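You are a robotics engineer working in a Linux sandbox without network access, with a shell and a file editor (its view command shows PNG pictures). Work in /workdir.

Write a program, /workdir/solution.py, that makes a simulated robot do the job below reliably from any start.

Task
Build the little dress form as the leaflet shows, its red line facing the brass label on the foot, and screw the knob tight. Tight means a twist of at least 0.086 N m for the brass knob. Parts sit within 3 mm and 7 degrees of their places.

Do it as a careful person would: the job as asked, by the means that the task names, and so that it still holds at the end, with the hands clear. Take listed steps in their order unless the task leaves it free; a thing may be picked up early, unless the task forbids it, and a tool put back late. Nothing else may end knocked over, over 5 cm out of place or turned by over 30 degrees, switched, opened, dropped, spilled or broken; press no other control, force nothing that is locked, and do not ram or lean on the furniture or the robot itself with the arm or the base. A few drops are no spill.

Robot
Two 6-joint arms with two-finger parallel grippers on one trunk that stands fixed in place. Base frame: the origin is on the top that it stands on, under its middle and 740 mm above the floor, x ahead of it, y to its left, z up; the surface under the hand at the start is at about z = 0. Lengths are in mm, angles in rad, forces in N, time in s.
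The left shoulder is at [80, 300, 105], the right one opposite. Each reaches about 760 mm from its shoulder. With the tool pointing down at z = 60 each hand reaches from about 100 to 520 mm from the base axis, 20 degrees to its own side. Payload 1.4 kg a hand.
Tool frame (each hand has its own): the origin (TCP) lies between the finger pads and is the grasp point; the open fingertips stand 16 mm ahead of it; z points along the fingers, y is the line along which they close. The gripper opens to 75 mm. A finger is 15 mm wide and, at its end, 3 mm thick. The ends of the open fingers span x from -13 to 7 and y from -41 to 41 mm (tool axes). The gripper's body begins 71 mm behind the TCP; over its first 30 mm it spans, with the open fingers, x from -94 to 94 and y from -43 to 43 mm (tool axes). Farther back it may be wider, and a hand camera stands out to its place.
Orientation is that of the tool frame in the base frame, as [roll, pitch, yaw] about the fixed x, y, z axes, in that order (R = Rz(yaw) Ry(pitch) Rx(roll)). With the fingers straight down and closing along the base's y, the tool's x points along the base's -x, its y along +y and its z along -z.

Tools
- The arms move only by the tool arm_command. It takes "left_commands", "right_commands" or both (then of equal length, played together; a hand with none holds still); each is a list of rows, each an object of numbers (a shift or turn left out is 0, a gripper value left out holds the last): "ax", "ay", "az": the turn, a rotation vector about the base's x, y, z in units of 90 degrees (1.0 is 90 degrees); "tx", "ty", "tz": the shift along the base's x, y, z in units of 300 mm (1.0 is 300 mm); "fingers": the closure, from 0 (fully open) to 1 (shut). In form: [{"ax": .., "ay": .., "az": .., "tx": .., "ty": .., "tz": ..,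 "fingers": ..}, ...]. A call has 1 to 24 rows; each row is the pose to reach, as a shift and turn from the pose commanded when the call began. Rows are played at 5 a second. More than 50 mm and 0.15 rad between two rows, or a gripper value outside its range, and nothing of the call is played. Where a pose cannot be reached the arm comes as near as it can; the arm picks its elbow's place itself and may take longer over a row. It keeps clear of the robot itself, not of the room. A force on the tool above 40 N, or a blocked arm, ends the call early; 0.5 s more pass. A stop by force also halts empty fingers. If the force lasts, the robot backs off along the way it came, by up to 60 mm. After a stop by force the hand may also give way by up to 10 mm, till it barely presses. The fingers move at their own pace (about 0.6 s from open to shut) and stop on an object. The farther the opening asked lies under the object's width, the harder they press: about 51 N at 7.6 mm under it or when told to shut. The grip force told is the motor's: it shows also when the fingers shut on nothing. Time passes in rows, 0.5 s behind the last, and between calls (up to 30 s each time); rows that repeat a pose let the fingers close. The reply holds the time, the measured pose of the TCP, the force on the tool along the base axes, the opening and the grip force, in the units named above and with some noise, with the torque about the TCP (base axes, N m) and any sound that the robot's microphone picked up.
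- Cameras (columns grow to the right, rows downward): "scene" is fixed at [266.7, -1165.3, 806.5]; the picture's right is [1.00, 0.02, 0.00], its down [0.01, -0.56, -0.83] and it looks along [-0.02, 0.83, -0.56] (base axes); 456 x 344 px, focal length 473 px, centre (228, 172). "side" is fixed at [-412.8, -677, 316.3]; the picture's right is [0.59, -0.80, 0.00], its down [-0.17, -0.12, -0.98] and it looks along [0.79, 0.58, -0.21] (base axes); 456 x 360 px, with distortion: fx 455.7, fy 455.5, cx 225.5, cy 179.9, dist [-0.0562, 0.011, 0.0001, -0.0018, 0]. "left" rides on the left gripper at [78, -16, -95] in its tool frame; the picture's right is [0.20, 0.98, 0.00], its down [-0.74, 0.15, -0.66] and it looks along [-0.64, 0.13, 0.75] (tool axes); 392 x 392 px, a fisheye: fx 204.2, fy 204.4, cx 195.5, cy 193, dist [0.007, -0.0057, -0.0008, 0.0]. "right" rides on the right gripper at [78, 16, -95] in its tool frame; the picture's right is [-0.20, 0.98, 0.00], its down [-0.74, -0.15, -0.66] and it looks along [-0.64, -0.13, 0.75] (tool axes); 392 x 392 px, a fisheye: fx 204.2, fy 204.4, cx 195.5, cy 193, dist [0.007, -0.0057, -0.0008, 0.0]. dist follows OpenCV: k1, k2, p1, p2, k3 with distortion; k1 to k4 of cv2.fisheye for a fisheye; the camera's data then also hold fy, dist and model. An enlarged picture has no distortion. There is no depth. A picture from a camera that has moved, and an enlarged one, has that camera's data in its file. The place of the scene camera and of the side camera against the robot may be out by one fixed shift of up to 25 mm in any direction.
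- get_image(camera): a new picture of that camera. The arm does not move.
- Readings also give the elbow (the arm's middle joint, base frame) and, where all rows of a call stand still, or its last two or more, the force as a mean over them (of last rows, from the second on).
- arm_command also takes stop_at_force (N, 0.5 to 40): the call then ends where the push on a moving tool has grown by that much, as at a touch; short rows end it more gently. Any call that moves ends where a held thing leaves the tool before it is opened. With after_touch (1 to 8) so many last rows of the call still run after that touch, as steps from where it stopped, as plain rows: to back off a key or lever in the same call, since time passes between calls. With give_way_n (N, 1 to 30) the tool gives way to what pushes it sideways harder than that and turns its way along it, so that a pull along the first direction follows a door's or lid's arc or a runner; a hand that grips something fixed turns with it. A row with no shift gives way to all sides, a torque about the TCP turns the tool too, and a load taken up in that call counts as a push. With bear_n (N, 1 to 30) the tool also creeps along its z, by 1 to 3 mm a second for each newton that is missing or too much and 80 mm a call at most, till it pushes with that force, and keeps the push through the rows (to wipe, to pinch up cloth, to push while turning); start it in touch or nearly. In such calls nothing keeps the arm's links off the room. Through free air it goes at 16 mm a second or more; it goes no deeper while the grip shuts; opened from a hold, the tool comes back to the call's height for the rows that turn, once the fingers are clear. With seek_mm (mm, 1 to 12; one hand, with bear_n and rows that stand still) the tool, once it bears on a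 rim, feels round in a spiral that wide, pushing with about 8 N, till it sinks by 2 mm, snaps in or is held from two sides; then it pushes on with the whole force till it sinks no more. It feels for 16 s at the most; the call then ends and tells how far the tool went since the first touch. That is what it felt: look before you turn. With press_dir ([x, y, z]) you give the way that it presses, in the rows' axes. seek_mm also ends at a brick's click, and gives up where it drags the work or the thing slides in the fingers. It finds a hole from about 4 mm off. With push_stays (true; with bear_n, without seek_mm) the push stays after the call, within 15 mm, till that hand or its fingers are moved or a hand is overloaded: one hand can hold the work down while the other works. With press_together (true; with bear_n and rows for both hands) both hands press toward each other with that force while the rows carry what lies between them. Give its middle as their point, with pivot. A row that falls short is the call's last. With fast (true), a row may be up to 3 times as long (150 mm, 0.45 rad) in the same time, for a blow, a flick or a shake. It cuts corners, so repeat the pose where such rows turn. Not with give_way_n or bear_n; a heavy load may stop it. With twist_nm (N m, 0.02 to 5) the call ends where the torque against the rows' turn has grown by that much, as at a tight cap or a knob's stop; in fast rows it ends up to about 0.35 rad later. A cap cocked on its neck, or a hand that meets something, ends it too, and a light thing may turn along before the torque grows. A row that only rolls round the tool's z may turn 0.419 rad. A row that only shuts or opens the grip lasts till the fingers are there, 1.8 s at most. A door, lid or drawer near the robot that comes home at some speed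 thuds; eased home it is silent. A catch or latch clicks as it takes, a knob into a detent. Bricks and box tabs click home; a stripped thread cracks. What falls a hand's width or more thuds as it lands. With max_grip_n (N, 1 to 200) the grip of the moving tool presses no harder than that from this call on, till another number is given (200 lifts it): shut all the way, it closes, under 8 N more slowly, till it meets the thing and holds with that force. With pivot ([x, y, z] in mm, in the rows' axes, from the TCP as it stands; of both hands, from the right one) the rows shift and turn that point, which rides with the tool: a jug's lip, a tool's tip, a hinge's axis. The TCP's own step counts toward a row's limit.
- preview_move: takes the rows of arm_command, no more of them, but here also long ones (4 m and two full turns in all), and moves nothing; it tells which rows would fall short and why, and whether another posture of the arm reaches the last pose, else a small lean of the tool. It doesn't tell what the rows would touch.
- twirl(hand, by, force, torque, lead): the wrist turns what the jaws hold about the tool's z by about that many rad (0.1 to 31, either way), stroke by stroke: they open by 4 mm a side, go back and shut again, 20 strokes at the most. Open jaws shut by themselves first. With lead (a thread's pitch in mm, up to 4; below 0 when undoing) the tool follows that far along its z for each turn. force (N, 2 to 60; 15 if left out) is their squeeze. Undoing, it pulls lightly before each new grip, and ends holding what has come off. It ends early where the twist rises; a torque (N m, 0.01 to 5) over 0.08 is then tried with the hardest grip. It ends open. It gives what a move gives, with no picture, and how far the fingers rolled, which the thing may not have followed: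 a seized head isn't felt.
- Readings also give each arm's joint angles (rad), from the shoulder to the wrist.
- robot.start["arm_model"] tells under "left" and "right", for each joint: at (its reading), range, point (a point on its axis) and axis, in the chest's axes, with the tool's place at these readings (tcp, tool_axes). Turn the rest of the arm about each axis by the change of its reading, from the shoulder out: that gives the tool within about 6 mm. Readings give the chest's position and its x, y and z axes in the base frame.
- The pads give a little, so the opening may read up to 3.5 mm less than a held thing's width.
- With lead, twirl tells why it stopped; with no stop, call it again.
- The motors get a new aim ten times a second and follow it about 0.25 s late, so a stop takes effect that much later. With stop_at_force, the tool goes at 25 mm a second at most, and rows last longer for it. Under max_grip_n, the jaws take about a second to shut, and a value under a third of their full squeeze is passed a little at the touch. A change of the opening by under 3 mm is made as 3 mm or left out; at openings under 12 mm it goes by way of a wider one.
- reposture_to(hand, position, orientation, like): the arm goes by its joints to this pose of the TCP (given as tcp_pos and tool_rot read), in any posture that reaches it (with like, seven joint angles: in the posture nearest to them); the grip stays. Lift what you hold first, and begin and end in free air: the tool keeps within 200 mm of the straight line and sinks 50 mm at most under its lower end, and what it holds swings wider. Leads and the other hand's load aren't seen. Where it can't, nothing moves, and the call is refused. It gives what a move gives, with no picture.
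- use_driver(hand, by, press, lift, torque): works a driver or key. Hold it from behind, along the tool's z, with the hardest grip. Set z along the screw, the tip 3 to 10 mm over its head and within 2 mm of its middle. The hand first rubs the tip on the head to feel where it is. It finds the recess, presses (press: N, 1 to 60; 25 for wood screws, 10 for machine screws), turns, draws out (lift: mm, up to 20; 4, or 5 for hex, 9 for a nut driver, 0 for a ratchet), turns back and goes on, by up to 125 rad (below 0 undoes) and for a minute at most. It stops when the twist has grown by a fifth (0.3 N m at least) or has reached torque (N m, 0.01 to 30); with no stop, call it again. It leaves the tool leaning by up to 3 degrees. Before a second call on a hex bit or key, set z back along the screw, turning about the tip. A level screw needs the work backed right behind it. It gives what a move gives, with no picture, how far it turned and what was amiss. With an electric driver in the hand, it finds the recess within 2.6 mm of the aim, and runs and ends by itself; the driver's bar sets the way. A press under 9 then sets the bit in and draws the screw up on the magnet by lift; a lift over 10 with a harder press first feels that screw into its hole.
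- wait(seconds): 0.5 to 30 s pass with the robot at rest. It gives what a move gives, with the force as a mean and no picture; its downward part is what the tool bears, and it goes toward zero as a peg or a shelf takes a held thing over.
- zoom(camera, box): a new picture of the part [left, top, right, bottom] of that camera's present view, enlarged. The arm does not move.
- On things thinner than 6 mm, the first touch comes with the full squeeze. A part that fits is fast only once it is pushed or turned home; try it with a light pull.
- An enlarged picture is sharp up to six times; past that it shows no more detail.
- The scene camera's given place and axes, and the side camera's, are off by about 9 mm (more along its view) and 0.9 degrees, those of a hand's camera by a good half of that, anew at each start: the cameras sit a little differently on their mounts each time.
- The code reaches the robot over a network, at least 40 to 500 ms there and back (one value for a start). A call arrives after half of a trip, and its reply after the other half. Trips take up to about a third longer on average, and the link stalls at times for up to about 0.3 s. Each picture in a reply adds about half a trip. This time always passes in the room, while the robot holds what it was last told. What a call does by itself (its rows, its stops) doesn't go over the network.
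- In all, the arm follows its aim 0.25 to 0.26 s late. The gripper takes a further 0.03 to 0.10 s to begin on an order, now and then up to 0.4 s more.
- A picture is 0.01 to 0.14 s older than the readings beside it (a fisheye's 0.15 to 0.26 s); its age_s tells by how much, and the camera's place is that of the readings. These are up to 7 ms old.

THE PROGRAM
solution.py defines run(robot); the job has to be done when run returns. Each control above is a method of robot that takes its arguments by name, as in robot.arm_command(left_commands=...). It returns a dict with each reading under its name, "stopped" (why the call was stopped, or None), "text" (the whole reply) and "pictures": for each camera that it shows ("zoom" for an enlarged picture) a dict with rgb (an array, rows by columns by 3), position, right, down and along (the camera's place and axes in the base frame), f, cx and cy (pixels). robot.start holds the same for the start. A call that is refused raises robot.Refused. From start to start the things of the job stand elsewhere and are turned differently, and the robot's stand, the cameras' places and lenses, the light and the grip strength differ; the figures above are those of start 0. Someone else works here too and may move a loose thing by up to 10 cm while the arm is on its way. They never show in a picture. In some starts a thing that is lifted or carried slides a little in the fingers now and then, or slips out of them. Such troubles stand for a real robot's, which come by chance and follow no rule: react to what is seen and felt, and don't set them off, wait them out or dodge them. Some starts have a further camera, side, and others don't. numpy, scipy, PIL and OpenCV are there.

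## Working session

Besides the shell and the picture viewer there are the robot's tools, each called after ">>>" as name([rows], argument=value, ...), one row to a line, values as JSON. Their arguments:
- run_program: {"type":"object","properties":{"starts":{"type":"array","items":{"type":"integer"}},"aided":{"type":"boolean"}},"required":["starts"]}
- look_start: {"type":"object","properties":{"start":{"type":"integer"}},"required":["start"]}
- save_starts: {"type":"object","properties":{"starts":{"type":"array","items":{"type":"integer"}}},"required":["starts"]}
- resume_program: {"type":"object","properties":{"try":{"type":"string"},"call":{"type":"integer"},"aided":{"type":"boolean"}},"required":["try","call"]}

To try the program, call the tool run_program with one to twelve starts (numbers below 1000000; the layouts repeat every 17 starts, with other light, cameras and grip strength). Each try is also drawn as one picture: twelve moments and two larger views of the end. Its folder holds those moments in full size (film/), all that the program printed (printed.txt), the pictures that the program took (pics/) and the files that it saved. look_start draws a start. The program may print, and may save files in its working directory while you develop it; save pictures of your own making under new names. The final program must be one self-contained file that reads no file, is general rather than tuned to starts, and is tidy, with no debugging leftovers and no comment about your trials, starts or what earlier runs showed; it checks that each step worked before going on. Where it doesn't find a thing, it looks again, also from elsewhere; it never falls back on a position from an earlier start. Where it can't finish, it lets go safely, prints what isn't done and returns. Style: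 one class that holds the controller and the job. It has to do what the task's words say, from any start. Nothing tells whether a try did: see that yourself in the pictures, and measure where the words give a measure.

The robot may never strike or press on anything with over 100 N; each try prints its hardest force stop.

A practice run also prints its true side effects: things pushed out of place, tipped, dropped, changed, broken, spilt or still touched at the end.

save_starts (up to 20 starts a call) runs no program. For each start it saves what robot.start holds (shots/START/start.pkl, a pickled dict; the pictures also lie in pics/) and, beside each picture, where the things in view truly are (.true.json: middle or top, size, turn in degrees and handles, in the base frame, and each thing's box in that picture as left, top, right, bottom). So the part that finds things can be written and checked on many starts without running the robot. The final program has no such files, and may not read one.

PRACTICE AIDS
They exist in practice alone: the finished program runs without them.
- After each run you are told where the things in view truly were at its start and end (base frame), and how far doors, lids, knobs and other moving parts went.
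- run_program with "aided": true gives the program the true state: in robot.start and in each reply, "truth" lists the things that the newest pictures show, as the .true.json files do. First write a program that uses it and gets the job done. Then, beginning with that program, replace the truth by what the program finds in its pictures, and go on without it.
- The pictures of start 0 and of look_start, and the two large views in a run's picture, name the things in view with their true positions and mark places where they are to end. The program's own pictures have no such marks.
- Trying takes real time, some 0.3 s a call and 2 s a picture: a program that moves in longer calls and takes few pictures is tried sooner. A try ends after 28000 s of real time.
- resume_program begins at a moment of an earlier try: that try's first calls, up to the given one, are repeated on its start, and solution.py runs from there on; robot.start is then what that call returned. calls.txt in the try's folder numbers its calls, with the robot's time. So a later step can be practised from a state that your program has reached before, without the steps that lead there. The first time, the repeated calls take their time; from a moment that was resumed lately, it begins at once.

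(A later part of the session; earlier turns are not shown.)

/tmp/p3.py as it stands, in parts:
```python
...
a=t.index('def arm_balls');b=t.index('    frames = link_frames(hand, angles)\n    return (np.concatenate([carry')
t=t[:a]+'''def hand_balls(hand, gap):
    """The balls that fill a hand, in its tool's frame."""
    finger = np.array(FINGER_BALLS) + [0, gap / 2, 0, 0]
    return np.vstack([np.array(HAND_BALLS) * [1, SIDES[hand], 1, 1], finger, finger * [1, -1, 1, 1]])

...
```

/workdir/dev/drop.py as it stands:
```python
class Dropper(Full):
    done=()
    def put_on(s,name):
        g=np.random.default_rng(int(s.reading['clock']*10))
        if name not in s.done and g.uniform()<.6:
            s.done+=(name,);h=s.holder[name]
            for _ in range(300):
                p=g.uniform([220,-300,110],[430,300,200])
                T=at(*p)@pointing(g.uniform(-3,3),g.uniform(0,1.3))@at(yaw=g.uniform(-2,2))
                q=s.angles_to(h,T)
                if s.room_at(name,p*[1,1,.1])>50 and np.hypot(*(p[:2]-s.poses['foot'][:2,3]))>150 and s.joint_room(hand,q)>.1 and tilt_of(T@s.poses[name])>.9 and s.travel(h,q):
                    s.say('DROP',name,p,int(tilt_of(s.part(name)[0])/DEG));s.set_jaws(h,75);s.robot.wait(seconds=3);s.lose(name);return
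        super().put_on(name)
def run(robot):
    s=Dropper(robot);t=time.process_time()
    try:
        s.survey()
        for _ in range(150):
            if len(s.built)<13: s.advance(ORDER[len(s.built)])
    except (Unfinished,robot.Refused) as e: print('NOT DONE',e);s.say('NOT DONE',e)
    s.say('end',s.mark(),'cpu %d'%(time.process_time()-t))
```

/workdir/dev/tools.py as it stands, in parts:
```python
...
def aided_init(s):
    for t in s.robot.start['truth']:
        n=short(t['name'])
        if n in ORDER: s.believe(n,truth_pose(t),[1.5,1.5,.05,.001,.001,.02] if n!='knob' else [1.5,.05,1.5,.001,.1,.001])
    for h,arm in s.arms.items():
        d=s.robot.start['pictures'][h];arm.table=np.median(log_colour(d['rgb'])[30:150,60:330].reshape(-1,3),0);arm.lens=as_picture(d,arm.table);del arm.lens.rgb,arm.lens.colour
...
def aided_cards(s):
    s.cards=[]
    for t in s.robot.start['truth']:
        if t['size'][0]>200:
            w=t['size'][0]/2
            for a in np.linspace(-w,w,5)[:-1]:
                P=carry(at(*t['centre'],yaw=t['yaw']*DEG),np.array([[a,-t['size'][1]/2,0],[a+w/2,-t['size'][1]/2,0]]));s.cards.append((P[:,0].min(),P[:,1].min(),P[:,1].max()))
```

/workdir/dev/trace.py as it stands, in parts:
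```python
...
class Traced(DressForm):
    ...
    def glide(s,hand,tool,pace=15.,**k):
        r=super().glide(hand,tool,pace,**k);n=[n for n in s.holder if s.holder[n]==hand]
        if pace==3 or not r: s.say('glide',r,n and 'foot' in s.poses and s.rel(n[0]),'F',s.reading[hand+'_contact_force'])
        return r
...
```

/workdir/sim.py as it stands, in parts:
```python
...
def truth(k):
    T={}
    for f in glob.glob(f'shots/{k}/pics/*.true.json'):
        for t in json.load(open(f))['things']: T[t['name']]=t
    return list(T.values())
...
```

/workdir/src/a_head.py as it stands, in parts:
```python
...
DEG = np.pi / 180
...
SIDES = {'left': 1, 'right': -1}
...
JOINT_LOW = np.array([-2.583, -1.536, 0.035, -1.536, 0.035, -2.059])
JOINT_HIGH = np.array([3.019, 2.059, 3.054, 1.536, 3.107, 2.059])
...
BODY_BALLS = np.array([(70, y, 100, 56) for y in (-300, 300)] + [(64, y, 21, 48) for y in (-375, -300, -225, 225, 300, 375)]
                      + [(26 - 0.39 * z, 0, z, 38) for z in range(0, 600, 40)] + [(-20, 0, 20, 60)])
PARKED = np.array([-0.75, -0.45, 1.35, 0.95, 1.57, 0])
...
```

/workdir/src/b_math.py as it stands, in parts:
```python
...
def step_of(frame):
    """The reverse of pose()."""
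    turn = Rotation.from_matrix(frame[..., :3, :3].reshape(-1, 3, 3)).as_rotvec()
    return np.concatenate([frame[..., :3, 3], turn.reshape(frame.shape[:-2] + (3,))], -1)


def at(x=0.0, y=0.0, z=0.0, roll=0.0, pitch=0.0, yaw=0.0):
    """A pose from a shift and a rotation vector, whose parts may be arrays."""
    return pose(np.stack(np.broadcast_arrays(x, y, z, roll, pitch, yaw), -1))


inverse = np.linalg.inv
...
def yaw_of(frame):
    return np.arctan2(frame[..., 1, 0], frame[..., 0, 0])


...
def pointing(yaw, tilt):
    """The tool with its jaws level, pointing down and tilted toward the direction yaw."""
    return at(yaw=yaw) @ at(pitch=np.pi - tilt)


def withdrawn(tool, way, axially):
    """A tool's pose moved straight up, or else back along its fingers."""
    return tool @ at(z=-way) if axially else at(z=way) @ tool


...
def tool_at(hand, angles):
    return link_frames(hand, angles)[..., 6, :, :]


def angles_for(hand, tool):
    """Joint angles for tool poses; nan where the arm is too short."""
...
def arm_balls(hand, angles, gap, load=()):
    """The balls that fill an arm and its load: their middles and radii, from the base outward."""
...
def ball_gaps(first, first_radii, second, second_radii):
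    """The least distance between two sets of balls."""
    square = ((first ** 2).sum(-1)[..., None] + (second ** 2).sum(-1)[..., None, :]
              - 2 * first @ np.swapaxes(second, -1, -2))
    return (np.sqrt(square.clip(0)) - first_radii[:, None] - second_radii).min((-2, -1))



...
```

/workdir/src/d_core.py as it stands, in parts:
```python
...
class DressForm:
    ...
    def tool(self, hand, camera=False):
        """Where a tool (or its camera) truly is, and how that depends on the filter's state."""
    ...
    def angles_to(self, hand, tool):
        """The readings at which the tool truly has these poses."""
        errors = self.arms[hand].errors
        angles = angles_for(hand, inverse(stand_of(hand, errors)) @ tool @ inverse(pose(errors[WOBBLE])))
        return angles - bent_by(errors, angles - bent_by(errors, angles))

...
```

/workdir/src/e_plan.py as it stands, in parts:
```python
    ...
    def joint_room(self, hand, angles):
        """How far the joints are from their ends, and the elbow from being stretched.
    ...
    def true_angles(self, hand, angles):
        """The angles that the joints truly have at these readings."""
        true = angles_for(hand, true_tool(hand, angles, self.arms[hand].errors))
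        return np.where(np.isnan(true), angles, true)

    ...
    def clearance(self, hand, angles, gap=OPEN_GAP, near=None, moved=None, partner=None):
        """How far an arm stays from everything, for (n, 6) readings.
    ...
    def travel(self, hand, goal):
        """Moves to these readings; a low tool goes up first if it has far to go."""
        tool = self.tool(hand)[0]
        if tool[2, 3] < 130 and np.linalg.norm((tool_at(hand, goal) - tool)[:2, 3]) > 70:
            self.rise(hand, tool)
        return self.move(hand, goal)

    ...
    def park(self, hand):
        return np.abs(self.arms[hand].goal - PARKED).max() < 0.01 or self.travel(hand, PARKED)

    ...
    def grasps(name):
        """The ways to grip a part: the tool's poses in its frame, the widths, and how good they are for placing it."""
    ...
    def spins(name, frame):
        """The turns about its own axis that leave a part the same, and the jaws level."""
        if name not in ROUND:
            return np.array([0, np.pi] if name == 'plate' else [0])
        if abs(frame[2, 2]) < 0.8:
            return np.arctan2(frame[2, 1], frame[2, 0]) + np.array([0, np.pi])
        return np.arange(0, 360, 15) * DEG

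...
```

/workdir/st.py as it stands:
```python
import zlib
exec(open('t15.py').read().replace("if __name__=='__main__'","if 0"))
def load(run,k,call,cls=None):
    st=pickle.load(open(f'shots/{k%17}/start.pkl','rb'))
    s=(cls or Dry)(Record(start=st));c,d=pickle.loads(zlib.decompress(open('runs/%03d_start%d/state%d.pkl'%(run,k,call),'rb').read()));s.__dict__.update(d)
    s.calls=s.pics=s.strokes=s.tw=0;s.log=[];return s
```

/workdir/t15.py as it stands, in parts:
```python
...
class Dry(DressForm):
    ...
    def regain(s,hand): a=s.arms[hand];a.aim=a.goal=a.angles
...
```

```bash
cd /workdir && sed -i 's/s.joint_room(hand,q)/s.joint_room(h,q)/' dev/drop.py && cat > t32.py <<'EOF'
exec(open('st.py').read())
np.set_printoptions(precision=2,suppress=True,linewidth=200)
for k,name in((1,'midriff'),(4,'sleeve'),(9,'ring'),(8,'sleeve')):
    st=pickle.load(open(f'shots/{k}/start.pkl','rb'));st['truth']=truth(k)
    s=Dry(Record(start=st));aided_init(s);aided_cards(s);s.wall=680
    print(k,name,s.poses[name][:3,3],yaw_of(s.poses[name])/DEG)
    for sh in([0,0,0],[25,0,-10],[-25,0,10]):
      for h in SIDES:
        s.arms[h].errors[6:9]=sh;g=s.grasps(name);f=s.poses[name];sp=s.spins(name,f)
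        T=(f@at(yaw=sp)[:,None]@g.tools).reshape(-1,4,4);q=s.angles_to(h,withdrawn(T[:,None],np.array([0,20,40]),False));room=s.joint_room(h,q).min(1)
        ok=np.flatnonzero(room>.03)
        if not len(ok): continue
        cl=np.min([s.clearance(h,q[ok,i],60,near=['foot'],moved=name,partner=PARKED) for i in range(3)],0);i=np.argmax(np.minimum(cl/10,(room[ok]-.03)/.15))
        d=np.abs(s.true_angles(h,q[ok,0])-q[ok,0]).max(1);j=np.argmin(d)
        print('  ',sh,h,len(ok),'room %.2f cl %.1f'%(room[ok][i],cl[i]),q[ok[i],0],'diff %.2f'%d[i],'mindiff %.2f'%d[j])
EOF
python t32.py
```

```text
1 midriff [ 152. -297.    0.] 77.99999999992622
   [0, 0, 0] left 44 room 0.36 cl -13.6 [ 1.31  0.69  1.57 -0.2   1.15 -0.21] diff 0.02 mindiff 0.01
   [0, 0, 0] right 96 room 0.09 cl 5.1 [-0.1   0.03  2.32  1.27  1.52  0.1 ] diff 0.01 mindiff 0.01
   [25, 0, -10] left 42 room 0.33 cl -33.9 [ 1.35  0.64  1.71 -0.41  1.17 -0.14] diff 0.05 mindiff 0.05
   [25, 0, -10] right 67 room 0.04 cl -7.9 [-0.12 -0.08  2.39  1.32  1.53  0.08] diff 0.11 mindiff 0.10
   [-25, 0, 10] left 46 room 0.35 cl -13.3 [ 1.26  0.73  1.54 -0.2   1.11 -0.23] diff 0.05 mindiff 0.04
   [-25, 0, 10] right 106 room 0.18 cl 14.1 [-0.08  0.04  2.3   1.18  1.53  0.12] diff 0.13 mindiff 0.08
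4 sleeve [151. 285.   0.] 149.99999999996865
   [0, 0, 0] left 796 room 0.19 cl 10.7 [-0.2  -0.1   2.43  1.16  1.46  0.31] diff 0.01 mindiff 0.01
   [0, 0, 0] right 182 room 0.26 cl -3.8 [ 1.27  0.81  1.25  0.3   0.92 -0.55] diff 0.02 mindiff 0.01
   [25, 0, -10] left 651 room 0.04 cl -4.0 [0.07 0.24 2.32 1.32 1.52 0.05] diff 0.09 mindiff 0.08
   [25, 0, -10] right 173 room 0.04 cl -19.7 [ 1.29  0.96  0.88  0.73  0.81 -0.83] diff 0.09 mindiff 0.05
   [-25, 0, 10] left 839 room 0.24 cl 13.1 [-0.05  0.05  2.34  1.12  1.5   0.19] diff 0.13 mindiff 0.08
   [-25, 0, 10] right 173 room 0.04 cl -3.7 [1.15 1.14 0.69 1.03 0.97 2.02] diff 0.15 mindiff 0.05
9 ring [ 149. -372.    0.] -0.9999999999426985
   [0, 0, 0] left 131 room 0.12 cl -18.5 [ 1.35  1.1   0.81  0.26  1.15 -0.27] diff 0.01 mindiff 0.01
   [0, 0, 0] right 839 room 0.26 cl 15.2 [-0.07  0.02  2.45  1.09  1.82 -0.53] diff 0.01 mindiff 0.01
   [25, 0, -10] left 122 room 0.06 cl -39.4 [ 1.32  1.1   0.89  0.11  0.86 -0.37] diff 0.08 mindiff 0.04
   [25, 0, -10] right 776 room 0.15 cl 4.1 [-0.19  0.14  2.4   1.2   1.82 -0.36] diff 0.10 mindiff 0.07
   [-25, 0, 10] left 126 room 0.09 cl -18.5 [ 1.31  1.16  0.74  0.29  1.11 -0.3 ] diff 0.08 mindiff 0.04
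   [-25, 0, 10] right 835 room 0.29 cl 15.3 [-0.2   0.14  2.33  1.06  1.75 -0.41] diff 0.13 mindiff 0.07
8 sleeve [143. 381.   0.] 101.9999999999305
   [0, 0, 0] left 780 room 0.24 cl 15.8 [-0.31 -0.21  2.46  1.11  1.73 -0.61] diff 0.01 mindiff 0.01
   [0, 0, 0] right 123 room 0.07 cl -19.5 [ 1.32  1.18  0.69  0.27  0.93 -0.36] diff 0.02 mindiff 0.01
   [25, 0, -10] left 696 room 0.17 cl 5.4 [-0.48 -0.27  2.47  1.18  1.71 -0.51] diff 0.11 mindiff 0.08
   [25, 0, -10] right 115 room 0.06 cl -34.0 [ 1.35  1.08  0.88  0.1   0.94 -0.31] diff 0.07 mindiff 0.04
   [-25, 0, 10] left 806 room 0.29 cl 17.1 [-0.25 -0.03  2.39  1.06  1.74 -0.54] diff 0.13 mindiff 0.08
   [-25, 0, 10] right 118 room 0.06 cl -23.5 [ 1.33  1.17  0.68  0.32  1.19 -0.24] diff 0.07 mindiff 0.04
```

```bash
cd /workdir && cat > t33.py <<'EOF'
import glob
exec(open('st.py').read())
np.set_printoptions(precision=2,suppress=True,linewidth=200)
E={}
for d in sorted(glob.glob('runs/059_*')+glob.glob('runs/052_*')+glob.glob('runs/048_*')):
    last=max(int(f.split('state')[1][:-4]) for f in glob.glob(d+'/state*'))
    arms=pickle.loads(zlib.decompress(open(d+'/state%d.pkl'%last,'rb').read()))[1]['arms']
    E[int(d.split('start')[1])]=[a.errors for a in arms.values()]
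for k,e in E.items(): print(k,k%17,np.round(e[0][6:9]).astype(int),np.round(e[1][6:9]).astype(int),end=' | ')
A=np.array(list(E.values())).reshape(-1,27);print();print(A.mean(0)[:12],A.std(0)[:12]);pickle.dump(E,open('errs.pkl','wb'))
EOF
python t33.py; grep -l "preview_move" dev/*.py
```

```text
41 7 [-2 -1 -1] [-1  0 -1] | 42 8 [10 -3 -5] [-4  5 -1] | 43 9 [-2 -9  0] [ 34 -13  -6] | 44 10 [ 4  1 -3] [-3  1  0] | 45 11 [ 2  1 -1] [-11   0  -1] | 46 12 [-2  3 -2] [-16   0  -1] | 47 13 [-11 -12  -2] [ 6 -8  0] | 48 14 [-3  1 -1] [-6  5  1] | 49 15 [-21 -11   0] [ 21 -12  -3] | 50 16 [23  2 -7] [-20   4   2] | 51 0 [16 -1 -4] [-8 -6  2] | 52 1 [ 9 -1 -3] [15 -1 -3] | 53 2 [ 7  7 -1] [-3  1 -3] | 54 3 [-32  -2   3] [ 1 -3 -3] | 55 4 [-5  3  1] [ 4 -1 -1] | 56 5 [1 6 1] [10  6 -5] | 57 6 [-10  -4  -1] [ 1 -6 -1] | 58 7 [-1 -4 -1] [ 1 -2 -1] | 59 8 [19 -4 -4] [ 9  3 -1] | 60 9 [-3  0  1] [20 -5 -5] | 61 10 [  3 -10  -2] [ 3 -8  0] | 62 11 [ 7  1 -1] [-2  0  0] | 63 12 [-5 -1 -1] [-14  -3   0] | 64 13 [-12  -4  -1] [ 2  0 -1] | 65 14 [-1 -1 -1] [-4  4  0] | 66 15 [-20  -4   1] [19 -5 -4] | 67 16 [21 -3 -6] [-19  -1   2] | 68 0 [20 -4 -5] [-9 -9  1] | 69 1 [16 -2 -3] [26 -2 -3] | 70 2 [-6 -1 -1] [-1 -9 -3] | 71 3 [-36  -2   0] [-10  -2  -3] | 
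[ 0.    0.01 -0.    0.    0.   -0.01  0.42 -1.96 -1.53  0.   -0.02  0.  ] [ 0.01  0.01  0.01  0.05  0.02  0.04 13.48  4.57  2.03  0.    0.01  0.  ]
dev/y3.py
```

```bash
cd /workdir && ./lg 59 69 'plan midr|OUT OF' ; ./lg 59 61 | sed -n '/ 900 /,/ 1010 /p' | grep -v watch | head -30; ./lg 59 61 | grep -B6 -A3 -m1 'OUT OF'; cat dev/y3.py | head -30; grep -rh "preview" runs/*/printed.txt | head -3 | cut -c1-400
```

```text
   621 plan midriff #436 [ 165.03 -298.74   -0.02] right tilt 33 w 22 score 0.27 table [ 330. -240.]
   659 plan midriff #461 [ 330. -240.    0.] right tilt 33 w 50 score 0.97 stack False
  1931  OUT OF REACH
   887  move FAILED right
   904  gap 56.8 26.4
   906 put_on bust #488
   906  move FAILED right
   912  STOPPED stopped in row 5 (right hand): the held thing left the tool; the commanded pose is now the measured one
   913  move FAILED right
   918  OUT OF REACH
   919  move FAILED right
   920  OUT OF REACH
   921  move FAILED right
def run(robot):
    s=Traced(robot);aided_init(s);aided_cards(s)
    for h in SIDES: s.regain(h)
    rng=np.random.default_rng(1)
    for roll,bend,gapA,gapB in ((90,0,50,34),(90,50,50,34),(0,0,50,34),(90,-50,30,53),(90,80,30,53)):
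        # tool B in tool A: facing it
        def rel(d): return at(z=9)@at(pitch=(180+bend)*DEG)@at(yaw=roll*DEG)@at(z=-9-d)
        A=pose(np.c_[rng.uniform([280,-60,230],[380,60,330],(20000,3)),Rotation.random(20000,random_state=1).as_rotvec()])
        qa=s.angles_to('left',A);qb=s.angles_to('right',A[:,None]@np.array([rel(d) for d in(100,50,0)]))
        room=np.minimum(room_in_joints(qa),room_in_joints(qb).min(1));print(roll,bend,'feasible',(room>.1).sum())
        for i in np.argsort(-room)[:40]:
            if s.clearance('left',qa[i][None],partner=qb[i,0])[0]>20 and s.clearance('right',qb[i,0][None],partner=qa[i])[0]>20: break
        else: print('none');continue
        s.park('right');s.set_jaws('left',gapA);s.set_jaws('right',gapB)
        print(s.travel('left',qa[i]),s.travel('right',qb[i,0]))
        T=tool_at('right',s.arms['right'].aim);rows=[]
        for d in range(10,130,10):
            v=(T@at(z=d))[:3,3]-T[:3,3];rows.append(dict(tx=v[0]/300,ty=v[1]/300,tz=v[2]/300))
        print(robot.preview_move(right_commands=rows)['text'][:700])
        print('read rel',(inverse(tool_at('left',s.arms['left'].aim))@T@at(z=100))[:3,3])
        s.park('right')
```

```bash
cd /workdir && cat > dev/y4.py <<'EOF'
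def run(robot):
    s=Traced(robot);aided_init(s);aided_cards(s)
    for h in SIDES: s.regain(h)
    rng=np.random.default_rng(1);out=[]
    h='right';s.glide(h,at(z=60)@s.tool(h)[0]);s.park('left')
    s.travel(h,angles_for(h,at(230,-300,150)@pointing(0,15*DEG)))
    T0=tool_at(h,s.arms[h].aim);n=20000
    T=at(rng.uniform(70,190,n),rng.uniform(-420,-180,n),rng.uniform(15,70,n))@pointing(rng.uniform(-2,2,n),rng.uniform(-.8,.6,n))
    q=angles_for(h,T);ok=np.flatnonzero(np.nan_to_num(np.minimum(q-JOINT_LOW,JOINT_HIGH-q).min(-1),nan=-1)>.03)
    m,r=arm_balls(h,q[ok],75)
    g=np.minimum(ball_gaps(m[:,11:],r[11:],BODY_BALLS[:,:3],BODY_BALLS[:,3]),ball_gaps(m[:,16:],r[16:],m[:,2:6],r[2:6]))
    for i,gi in list(zip(ok[(g>-40)&(g<14)],g[(g>-40)&(g<14)]))[:260]:
        fr=tool_at(h,np.linspace(s.arms[h].aim,q[i],9)[1:])
        st=np.c_[(fr-T0)[:,:3,3]/300,step_of(fr@inverse(T0))[:,3:]/(90*DEG)]
        t=robot.preview_move(right_commands=[dict(zip(('tx','ty','tz','ax','ay','az'),x.tolist())) for x in st])['text']
        out.append((q[i],gi,t))
    pickle.dump(out,open('out.pkl','wb'))
    for o in sorted(out,key=lambda o:o[1])[::52]: print('%.0f'%o[1],o[2][:420])
EOF
./mk dev/tools.py dev/trace.py dev/y4.py
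```

```text
(no output)
```

>>> run_program(starts=[67], aided=true)

```text
start 67: the program ran to its end; ended at 39 s after 266 calls; force stops 0; side effects: none; picture: runs/060_start67/film.png
truly, at the start (base frame, mm): iron foot middle [377.0, 244.0, 42.0], turned 0.0 degrees; felt ring middle [473.0, -82.0, 9.0], turned -11.0 degrees; turned sleeve middle [431.0, 485.0, 18.0], turned 114.0 degrees; oval plate middle [416.0, -207.0, 11.0], turned -91.0 degrees; seat section middle [218.0, 269.0, 18.0], turned 9.0 degrees; hip section middle [342.0, 98.0, 19.0], turned -167.0 degrees; waist section middle [455.0, 38.0, 18.0], turned 56.0 degrees; midriff section middle [163.0, -89.0, 18.0], turned -19.0 degrees; bust section middle [502.0, 241.0, 20.0], turned 127.0 degrees; shoulder section middle [209.0, 123.0, 36.0], turned -169.0 degrees; neck section middle [532.0, 121.0, 9.0], turned 60.0 degrees; neck disc middle [324.0, 365.0, 5.0], turned -75.0 degrees; brass knob middle [386.0, -70.0, 11.0], turned -138.0 degrees; leaflet middle [663.0, 401.0, 133.0], turned -89.0 degrees; figure card middle [650.0, -97.0, 120.0], turned -97.0 degrees
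truly, at the end (base frame, mm): iron foot middle [377.0, 244.0, 42.0], turned 0.0 degrees; felt ring middle [473.0, -82.0, 9.0], turned -11.0 degrees; turned sleeve middle [431.0, 485.0, 18.0], turned 114.0 degrees; oval plate middle [416.0, -207.0, 11.0], turned -91.0 degrees; seat section middle [218.0, 269.0, 18.0], turned 9.0 degrees; hip section middle [342.0, 98.0, 19.0], turned -167.0 degrees; waist section middle [455.0, 38.0, 18.0], turned 56.0 degrees; midriff section middle [163.0, -89.0, 18.0], turned -19.0 degrees; bust section middle [502.0, 241.0, 20.0], turned 127.0 degrees; shoulder section middle [209.0, 123.0, 36.0], turned -169.0 degrees; neck section middle [532.0, 121.0, 9.0], turned 60.0 degrees; neck disc middle [324.0, 365.0, 5.0], turned -75.0 degrees; brass knob middle [386.0, -70.0, 11.0], turned -138.0 degrees
-40 right hand would fall short: row 4, 5, 6, 7, 8 (row 4: the arm would meet the robot's body; short by 15.0 mm and 0.017 rad; no clear posture reaches the last pose from here)
-31 right hand would fall short: row 4, 5, 6, 7, 8 (row 4: the arm would meet the robot's body; short by 13.0 mm and 0.035 rad; no clear posture reaches the last pose from here)
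-21 right hand would fall short: row 4, 5, 6, 7, 8 (row 4: the arm would meet the robot's body; short by 15.0 mm and 0.105 rad; no clear posture reaches the last pose from here)
-12 right hand would fall short: row 7, 8 (row 7: the arm would meet the robot's body; short by 9.0 mm and 0.105 rad; no clear posture reaches the last pose from here; it does with the tool turned by [-0.14, 0.192, -0.105] rad about the base axes)
-1 every row is in reach
```

```bash
cd /workdir; ls; wc -l src/*.py; cat mk; ls runs | tail -20
```

```text
D.pkl
a.txt
a0.py
b.txt
ba0.py
ba1.py
cand.npy
depth.pkl
dev
dry
e1.py
e11.py
e12.py
e13.py
e14.py
e15.py
e16.py
e17.py
e2.py
ed.py
errs.pkl
ev29
fixk.py
geo.pkl
h0.py
k1.py
k2.py
k3.py
k4.py
k5.py
k6.py
k7.py
k8.py
k9.py
kin.pkl
kin.py
kin2.py
kin3.py
kin4.pkl
kin4.py
kin5.py
kin6.py
lg
lines.pkl
log.txt
maps.py
mk
mkr
mont.py
off.py
paint.pkl
pcol.py
pics
qs.py
res.pkl
runs
sh.py
shots
show.py
sim.py
solution.py
src
src_ctx11a
src_ctx7
src_ctx8
src_ctx9
st.py
start0
t1.py
t10.py
t11.py
t12.py
t13.py
t14.py
t15.py
t16.py
t17.py
t18.py
t19.py
t2.py
t20.py
t21.py
t22.py
t23.py
t24.py
t25.py
t26.py
t27.py
t28.py
t29.py
t3.py
t30.py
t31.npy
t31.py
t32.py
t33.py
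t4.py
t5.py
t6.py
t7.py
t8.py
t9.py
tab.py
util.py
v
views.pkl
   133 src/a_head.py
   156 src/b_math.py
   238 src/c_shape.py
   382 src/d_core.py
   326 src/e_plan.py
   233 src/f_find.py
   317 src/g_handle.py
   176 src/h_job.py
    10 src/z_run.py
  1971 total
#!/bin/bash
cat src/[a-z]_*.py "$@" > solution.py
052_start64
053_start54
054_start54
055_start54
056_start54
057_start54
058_start54
059_start53
059_start57
059_start59
059_start61
059_start64
059_start65
059_start66
059_start67
059_start68
059_start69
059_start70
059_start71
060_start67
```

```bash
cd /workdir; cat src/a_head.py src/b_math.py
```

```text
"""Builds the little dress form on its iron foot and screws the brass knob tight.

The hand cameras match shape models of the parts to their pictures.  One Kalman filter holds the
poses of all parts together with the errors of both arms, so every look also calibrates the arm.
Lengths are in mm, angles in rad, and poses are 4 x 4 matrices.  A part's own frame has its origin
in the middle of its underside, z up, x along its length, and its front toward -y.
"""
from types import SimpleNamespace as Record

import cv2
import numpy as np
from scipy.ndimage import median_filter
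from scipy.spatial import ConvexHull
from scipy.spatial.transform import Rotation

DEG = np.pi / 180
DOWN = np.array([0, 0, -1])

# ---------------------------------------------------------------- the robot

SIDES = {'left': 1, 'right': -1}
JOINT_ZERO = np.array([0, 0, 90, 90, 90, 0]) * DEG
JOINT_LOW = np.array([-2.583, -1.536, 0.035, -1.536, 0.035, -2.059])
JOINT_HIGH = np.array([3.019, 2.059, 3.054, 1.536, 3.107, 2.059])
JOINT_POINTS = np.array([[60, 300, 64], [80, 300, 105], [80, 300, 369], [325, 300, 429], [325, 300, 355],
                         [325, 300, 319.7]])
JOINT_AXES = np.array([[0, 0, -1], [0, 1, 0], [0, 1, 0], [0, 1, 0], [1, 0, 0], [0, 0, 1]])
TOOL_POINT = np.array([281, 300, 188.7])
JOINT_LAG = np.array([7.5, 18, 11, 10, 9.5, 9.5]) * 1e-3  # how far friction keeps a joint behind its aim
JOINT_PLAY = np.array([3, 0.5, 0, 0, 1, 1]) * 1e-3  # how far a link stays behind its motor
CAMERA_MOUNT = {'left': (78, -16, -94.8, -0.5997, -0.4879, 1.3036),
                'right': (78, 16, -94.8, -0.5154, -0.6325, 1.6898)}
# Balls (x, y, z, radius) that fill the left arm's links in their zero posture, the hand and a finger.
LINK_BALLS = [[(60, 300, 35, 46), (70, 300, 100, 46)],
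              [(80, 300, z, 36) for z in (155, 205, 255, 310)] + [(80, 300, 369, 46)],
              [(105, 300, 405, 48)] + [(x, 300, 429, 35) for x in (150, 195, 240, 285)],
              [(325, 300, 429, 40), (350, 300, 390, 40), (365, 300, 355, 44)], [(325, 300, 345, 36)]]
HAND_BALLS = ([(85, -18, -106, 21), (5, -4, -114, 12), (30, -9, -112, 12), (55, -13, -110, 12), (-44, 0, -108, 34),
               (-44, 0, -140, 34), (-80, 0, -98, 24)] + [(x, y, -74, 18) for x in (-80, -45, -10) for y in (-30, 0, 30)])
FINGER_BALLS = [(2, 2, 13.5, 3.5), (-4, 2, 13.5, 3.5), (0, 4, 3, 5.5), (-12, 4, 2, 5.5), (-1, 7, -12, 8),
                (-22, 7, -10, 8), (-3, 10, -30, 11), (-22, 10, -28, 11), (-42, 10, -30, 11), (-7, 14, -52, 15),
                (-35, 14, -52, 15), (-62, 14, -52, 15), (-85, 14, -56, 15)]
BODY_BALLS = np.array([(70, y, 100, 56) for y in (-300, 300)] + [(64, y, 21, 48) for y in (-375, -300, -225, 225, 300, 375)]
                      + [(26 - 0.39 * z, 0, z, 38) for z in range(0, 600, 40)] + [(-20, 0, 20, 60)])
PARKED = np.array([-0.75, -0.45, 1.35, 0.95, 1.57, 0])
FISHEYE_RIM = 222
OPEN_GAP = 75.0

# What is estimated of each arm: where it lies in the filter's state, its expected value and its spread.
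OFFSETS, STAND, SAG, MOUNT, WOBBLE = slice(0, 6), slice(6, 12), slice(12, 15), slice(15, 21), slice(21, 27)
ARM_MEAN = np.r_[0, 0.008, [0] * 8, -0.019, 0, 1.7e-5, 2.3e-5, 4.5e-5, [0] * 12]
ARM_SPREAD = np.r_[0.008, 0.008, 0.01, 0.055, 0.04, 0.04, 25, 12, 12, 0.003, 0.005, 0.001, [1.5e-5] * 3,
                   3, 3.5, 6, [0.006] * 3, [0.55] * 3, [0.002] * 3]

# ---------------------------------------------------------------- the parts

# Colours as (brightness, red - blue, green - others) in log units against the table's colour:
# the mean, then the lower triangle of the root of the covariance.
PAINTS = {
    'table': (0.15, 0.01, 0.00, 0.204, 0.002, 0.052, 0.000, 0.000, 0.025),
    'cream': (-0.02, 0.45, 0.05, 0.310, 0.010, 0.071, 0.003, 0.005, 0.027),
    'wood': (-0.14, 0.70, 0.05, 0.333, -0.004, 0.085, 0.007, 0.015, 0.034),
    'brown': (-0.64, 0.55, -0.04, 0.350, 0.034, 0.163, 0.005, 0.005, 0.028),
    'yellow': (0.01, 1.12, 0.31, 0.269, -0.142, 0.254, -0.068, 0.105, 0.036),
    'green': (-0.32, 0.10, 0.38, 0.269, 0.043, 0.079, -0.085, -0.067, 0.072),
    'blue': (-0.34, -0.46, -0.11, 0.255, 0.114, 0.164, 0.001, 0.004, 0.027),
    'purple': (-0.27, -0.02, -0.38, 0.265, 0.046, 0.076, 0.065, 0.061, 0.072),
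    'red': (-0.75, 1.07, -0.38, 0.313, -0.051, 0.202, 0.036, -0.097, 0.066),
    'black': (-0.69, 0.22, -0.01, 0.441, 0.025, 0.074, 0.005, 0.004, 0.028),
    'brass': (-0.55, 1.09, 0.26, 0.301, -0.060, 0.304, -0.029, 0.083, 0.051),
    'steel': (-0.32, 0.17, 0.00, 0.532, 0.000, 0.111, 0.001, 0.001, 0.027),
    'label': (-0.06, 1.18, 0.28, 0.202, -0.032, 0.119, -0.009, 0.037, 0.031),
    'hole': (-1.43, 0.84, -0.09, 0.548, -0.085, 0.187, 0.026, 0.007, 0.174),
    'felt': (-0.43, 0.59, -0.25, 0.418, -0.029, 0.194, 0.039, -0.104, 0.043),
    'iron': (-0.66, 0.14, -0.01, 0.273, 0.033, 0.101, 0.000, 0.000, 0.026),
}
PAINT = {name: number for number, name in enumerate(PAINTS)}
PAINT_MEAN = np.array([p[:3] for p in PAINTS.values()], np.float32)
PAINT_WHITEN = np.linalg.inv([[[p[3], 0, 0], [p[4], p[5], 0], p[6:]] for p in PAINTS.values()]).astype(np.float32)
OPPONENT = np.array([[1 / 3, 1 / 3, 1 / 3], [1, 0, -1], [-0.5, 1, -0.5]], np.float32)

# Outlines at several heights: (z, half length, half depth, y of the middle), or (z, radius).
SECTIONS = {
    'seat': ('blue', [(0, 40.1, 27.1, 1), (10, 41.95, 28.65, 1.5), (20.1, 42.75, 29.2, 1.9), (26, 42.85, 29.3, 1.95)]),
    'hip': ('green', [(0, 42.7, 29.15, 2), (11, 41.5, 28.6, 1.75), (22.1, 38.85, 27.2, 1.25), (28, 37.3, 26.3, 1)]),
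    'waist': ('black', [(0, 37.15, 26.1, 1), (10, 33.7, 24.25, 0.55), (20.1, 30.5, 22.2, 0.2), (26, 29.7, 21.7, 0)]),
    'midriff': ('yellow', [(0, 29.4, 21.45, 0), (10, 30.2, 22.25, -0.4), (20.1, 32.1, 24.05, -0.7), (26, 33, 25.1, -1)]),
    'bust': ('purple', [(0, 33.15, 25.05, -1), (12, 35.6, 28.25, -2.45), (24.1, 38, 29.1, -2.8), (30, 38.75, 27.85, -2)]),
}
SHOULDER = [(0, 38.6, 27.6, -2), (9, 41.4, 25.35, -0.25), (17, 43.2, 22.35, 0.9), (23, 39, 19.7, 0.8),
            (28, 28.7, 17.2, 0.5), (31, 17.1, 15.8, 0)]
ORDER = ['foot', 'ring', 'sleeve', 'plate', 'seat', 'hip', 'waist', 'midriff', 'bust', 'shoulder', 'neck', 'disc',
         'knob']
HEIGHT = dict(zip(ORDER, [20, 18, 36, 13, 26, 28, 26, 26, 30, 31, 18, 10, 28]))

SHAPE_SPREAD = np.array([0.04, 0.04, 0.04, 0.002, 0.002, 0.002])  # what the models' own errors add to a fit
SIZE_SPREAD = 0.15  # by how much a part may look too large or too small, which misjudges its distance
FINGER = [(-62, 46, 13, -40), (-20, 23, 8, -17), (0, 13, 4, -7), (16, 6, 1.5, -1)]  # z, half width and thickness, x
ROUND = ('ring', 'sleeve', 'neck', 'disc', 'knob')
KEYED = ORDER[3:10]
PEG = {name: 'foot' if i < 3 else below if i < 9 else 'shoulder' for i, (below, name) in enumerate(zip(ORDER, ORDER[1:]))}
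PEG_TIP = {'foot': 83, 'shoulder': 70.5, **{name: HEIGHT[name] + 9.05 for name in ORDER[3:9]}}
# How a part is gripped by its sides: the height and the y of the pads' middle, and the width there.
GRIP = {'ring': (12.5, 0, 54), 'sleeve': (25, 0, 32), 'plate': (11.5, 0, 54), 'seat': (15, 1.9, 58.6),
        'hip': (13, 1.9, 58), 'waist': (12.5, 0.9, 51.5), 'midriff': (16, -1, 50), 'bust': (16, -2.7, 58.2),
        'shoulder': (12, -1.5, 54), 'neck': (12, 0, 29), 'disc': (11, 0, 31), 'knob': (10.5, 0, 21.6)}
# By how many degrees a part may have tipped over in a fall; the ring and the sleeve are alike at both ends.
TIPS = {'foot': [], 'ring': [90], 'sleeve': [90], 'shoulder': [110], 'neck': [95, 180], 'disc': [90, 180], 'knob': [90],
        **{name: [90, 157, 180] for name in ORDER[3:9]}}
# What marks a part from above: its paint, at which height, the radius within it and the radius beyond it.
MARKS = {'foot': ('iron', 18, 48, 70), 'ring': ('felt', 14, 22, 35), 'sleeve': ('brown', 22, 13, 30),
         'plate': ('brown', 12, 26, 47), 'seat': ('blue', 26, 27, 55), 'hip': ('green', 28, 25, 55),
         'waist': ('black', 26, 21, 50), 'midriff': ('yellow', 26, 24, 46), 'bust': ('purple', 30, 27, 54),
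         'shoulder': ('cream', 18, 23, 52), 'neck': ('cream', 11, 12, 23), 'disc': ('brown', 7, 13, 22),
         'knob': ('brass', 11, 8, 21)}
CELL = 3
CELLS = np.stack(np.meshgrid(np.arange(-30, 780, CELL), np.arange(-750, 750, CELL), indexing='ij'), -1)
# The left hand's poses for looking over the table: x, y, and the yaw and tilt in degrees.
SURVEY = [(380, 340, 15, 30), (260, 290, 45, 30), (260, 390, 75, 30), (300, 340, 75, 40), (300, 140, 30, 20),
          (140, 40, -45, 30), (340, 40, -90, 40), (260, 290, -60, 30)]
HOVER = 40  # how far above a part the hand stops to look at it
ARRIVAL = np.array([26, 21, 16, 12])  # how far above its peg's tip a carried part stops, if the arm reaches that high
ENTERED = 4.2  # how far a part sinks below its peg's tip only if it is on it; the arm yields by less
FELT_GAP = 48.4  # the felt ring would be squashed by a firm grip
KNOB_GAP = 40  # how far the jaws open between two strokes round the knob
TWIST = 0.11  # N m beyond the joints' friction that end the screwing: over tight, and too little to turn the foot
KNOB_GRIP = 13  # how high the jaws hold the mounted knob, well clear of the disc
ELBOW_ROOM = 98  # how near the foot's middle a part may lie without the stack getting in the hand's way
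OFF_PLACE, OFF_LINE = 3, 7 * DEG  # how far a part may end shifted and turned
IN_JAWS = np.array([1.2, 1.2, 1.2, 0.03, 0.03, 0.03])  # how far a part may shift as the jaws close on it
ON_POST = np.array([0.25, 0.25, 0.2, 0.003, 0.003, 0.06])  # the play of the plate
ON_TENON = np.array([0.25, 0.25, 0.1, 0.0003, 0.0003, 0.03])  # the play of a section
ON_STACK = np.array([2, 2, 0.3, 0.012, 0.012, 0.05])  # how far a push may shift a part within the stack's play

# ---------------------------------------------------------------- poses and kinematics

def unit(v):
    return v / (np.linalg.norm(v, axis=-1, keepdims=True) + 1e-12)


def skew(v):
    return np.cross(np.eye(3), v[..., None, :])


def pose(step):
    """The pose for (..., 6) values: a shift and a rotation vector."""
    step = np.asarray(step, float)
    angle = np.linalg.norm(step[..., 3:], axis=-1)[..., None, None]
    k = skew(unit(step[..., 3:]))
    result = np.zeros(step.shape[:-1] + (4, 4))
    result[..., :3, :3] = np.eye(3) + np.sin(angle) * k + (1 - np.cos(angle)) * k @ k
    result[..., :3, 3] = step[..., :3]
    result[..., 3, 3] = 1
    return result


def step_of(frame):
    """The reverse of pose()."""
    turn = Rotation.from_matrix(frame[..., :3, :3].reshape(-1, 3, 3)).as_rotvec()
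    return np.concatenate([frame[..., :3, 3], turn.reshape(frame.shape[:-2] + (3,))], -1)


def at(x=0.0, y=0.0, z=0.0, roll=0.0, pitch=0.0, yaw=0.0):
    """A pose from a shift and a rotation vector, whose parts may be arrays."""
    return pose(np.stack(np.broadcast_arrays(x, y, z, roll, pitch, yaw), -1))


inverse = np.linalg.inv


def carry(frame, points):
    return points @ np.swapaxes(frame[..., :3, :3], -1, -2) + frame[..., None, :3, 3]


def adjoint(frame):
    rot = frame[:3, :3]
    return np.block([[rot, skew(frame[:3, 3]) @ rot], [np.zeros((3, 3)), rot]])


def yaw_of(frame):
    return np.arctan2(frame[..., 1, 0], frame[..., 0, 0])


def tilt_of(frame):
    return np.arccos(np.clip(frame[..., 2, 2], -1, 1))


def wrapped(angle):
    return (angle + np.pi) % (2 * np.pi) - np.pi


def pointing(yaw, tilt):
    """The tool with its jaws level, pointing down and tilted toward the direction yaw."""
    return at(yaw=yaw) @ at(pitch=np.pi - tilt)


def withdrawn(tool, way, axially):
    """A tool's pose moved straight up, or else back along its fingers."""
    return tool @ at(z=-way) if axially else at(z=way) @ tool


def link_frames(hand, angles):
    """How each of the six links is moved from its zero posture, and lastly the tool's pose."""
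    side = SIDES[hand]
    points, axes = JOINT_POINTS * [1, side, 1], JOINT_AXES * [side, 1, side]
    turns = (angles - JOINT_ZERO)[..., None] * axes
    frames = pose(np.concatenate([points + 0 * turns, turns], -1)) @ at(*-points.T)
    for i in range(1, 6):
        frames[..., i, :, :] = frames[..., i - 1, :, :] @ frames[..., i, :, :]
    return np.concatenate([frames, frames[..., 5:, :, :] @ at(*TOOL_POINT * [1, side, 1], pitch=np.pi)], -3)


def tool_at(hand, angles):
    return link_frames(hand, angles)[..., 6, :, :]


def angles_for(hand, tool):
    """Joint angles for tool poses; nan where the arm is too short."""
    side = SIDES[hand]
    rot = tool[..., :3, :3] * [-1, 1, -1]
    wrist = tool[..., :3, 3] + rot @ [44, 0, 166.3] - [60, 300 * side, 105]
    bearing = np.arctan2(wrist[..., 1], wrist[..., 0])
    rot = at(yaw=-bearing)[..., :3, :3] @ rot
    pitch = np.arctan2(rot[..., 0, 2], rot[..., 2, 2])
    out = np.hypot(wrist[..., 0], wrist[..., 1]) - 20 + 74 * np.sin(pitch)
    up = wrist[..., 2] + 74 * np.cos(pitch)
    upper, fore = 264, np.hypot(245, 60)
    cosine = (out ** 2 + up ** 2 - upper ** 2 - fore ** 2) / (2 * upper * fore)
    bend = np.arccos(np.where(abs(cosine) < 1, cosine, np.nan))
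    shoulder = np.arctan2(out, up) - np.arctan2(fore * np.sin(bend), upper + fore * np.cos(bend))
    elbow = bend + np.arctan2(60, 245)
    return np.stack([-side * bearing, shoulder, elbow, wrapped(pitch + np.pi - shoulder - elbow),
                     np.pi / 2 - side * np.arcsin(np.clip(rot[..., 1, 2], -1, 1)),
                     side * np.arctan2(rot[..., 1, 0], rot[..., 1, 1])], -1)


def bent_by(errors, angles):
    """What offsets and gravity add to the joint angles."""
    pitch = np.cumsum(angles[..., 1:4], -1)
    reach = np.stack([264 * np.sin(pitch[..., 0]), 252 * np.sin(pitch[..., 1] - 0.24), 130 * np.sin(pitch[..., 2])], -1)
    sag = errors[..., SAG] * np.cumsum(reach[..., ::-1], -1)[..., ::-1]
    return errors[..., OFFSETS] + sag @ np.eye(6)[1:4]


def stand_of(hand, errors):
    foot = at(*JOINT_POINTS[0] * [1, SIDES[hand], 1])
    return foot @ pose(errors[..., STAND]) @ inverse(foot)


def true_tool(hand, angles, errors):
    return stand_of(hand, errors) @ tool_at(hand, angles + bent_by(errors, angles)) @ pose(errors[..., WOBBLE])


def true_mount(hand, errors):
    return pose(CAMERA_MOUNT[hand]) @ pose(errors[..., MOUNT])


def hand_balls(hand, gap):
    """The balls that fill a hand, in its tool's frame."""
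    finger = np.array(FINGER_BALLS) + [0, gap / 2, 0, 0]
    return np.vstack([np.array(HAND_BALLS) * [1, SIDES[hand], 1, 1], finger, finger * [1, -1, 1, 1]])


def arm_balls(hand, angles, gap, load=()):
    """The balls that fill an arm and its load: their middles and radii, from the base outward."""
    groups = [np.array(balls) * [1, SIDES[hand], 1, 1] for balls in LINK_BALLS]
    groups.append(np.vstack([hand_balls(hand, gap), *load]))
    frames = link_frames(hand, angles)
    return (np.concatenate([carry(frames[..., i, :, :], balls[:, :3]) for i, balls in zip((0, 1, 2, 3, 4, 6), groups)], -2),
            np.concatenate(groups)[:, 3])


def ball_gaps(first, first_radii, second, second_radii):
    """The least distance between two sets of balls."""
    square = ((first ** 2).sum(-1)[..., None] + (second ** 2).sum(-1)[..., None, :]
              - 2 * first @ np.swapaxes(second, -1, -2))
    return (np.sqrt(square.clip(0)) - first_radii[:, None] - second_radii).min((-2, -1))



def runs_of(flags):
    """The first index of each run of true flags, and the one after its last."""
    return np.flatnonzero(np.diff(np.r_[0, flags, 0])).reshape(-1, 2)


def on_table(frame, shift, turn):
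    """The spread, in its own axes, of a part that may be shifted and turned on the table."""
    up = np.abs(frame[2, :3])
    return np.r_[0.05 + shift * np.sqrt(1 - up.clip(max=1) ** 2), 0.001 + turn * up]
```

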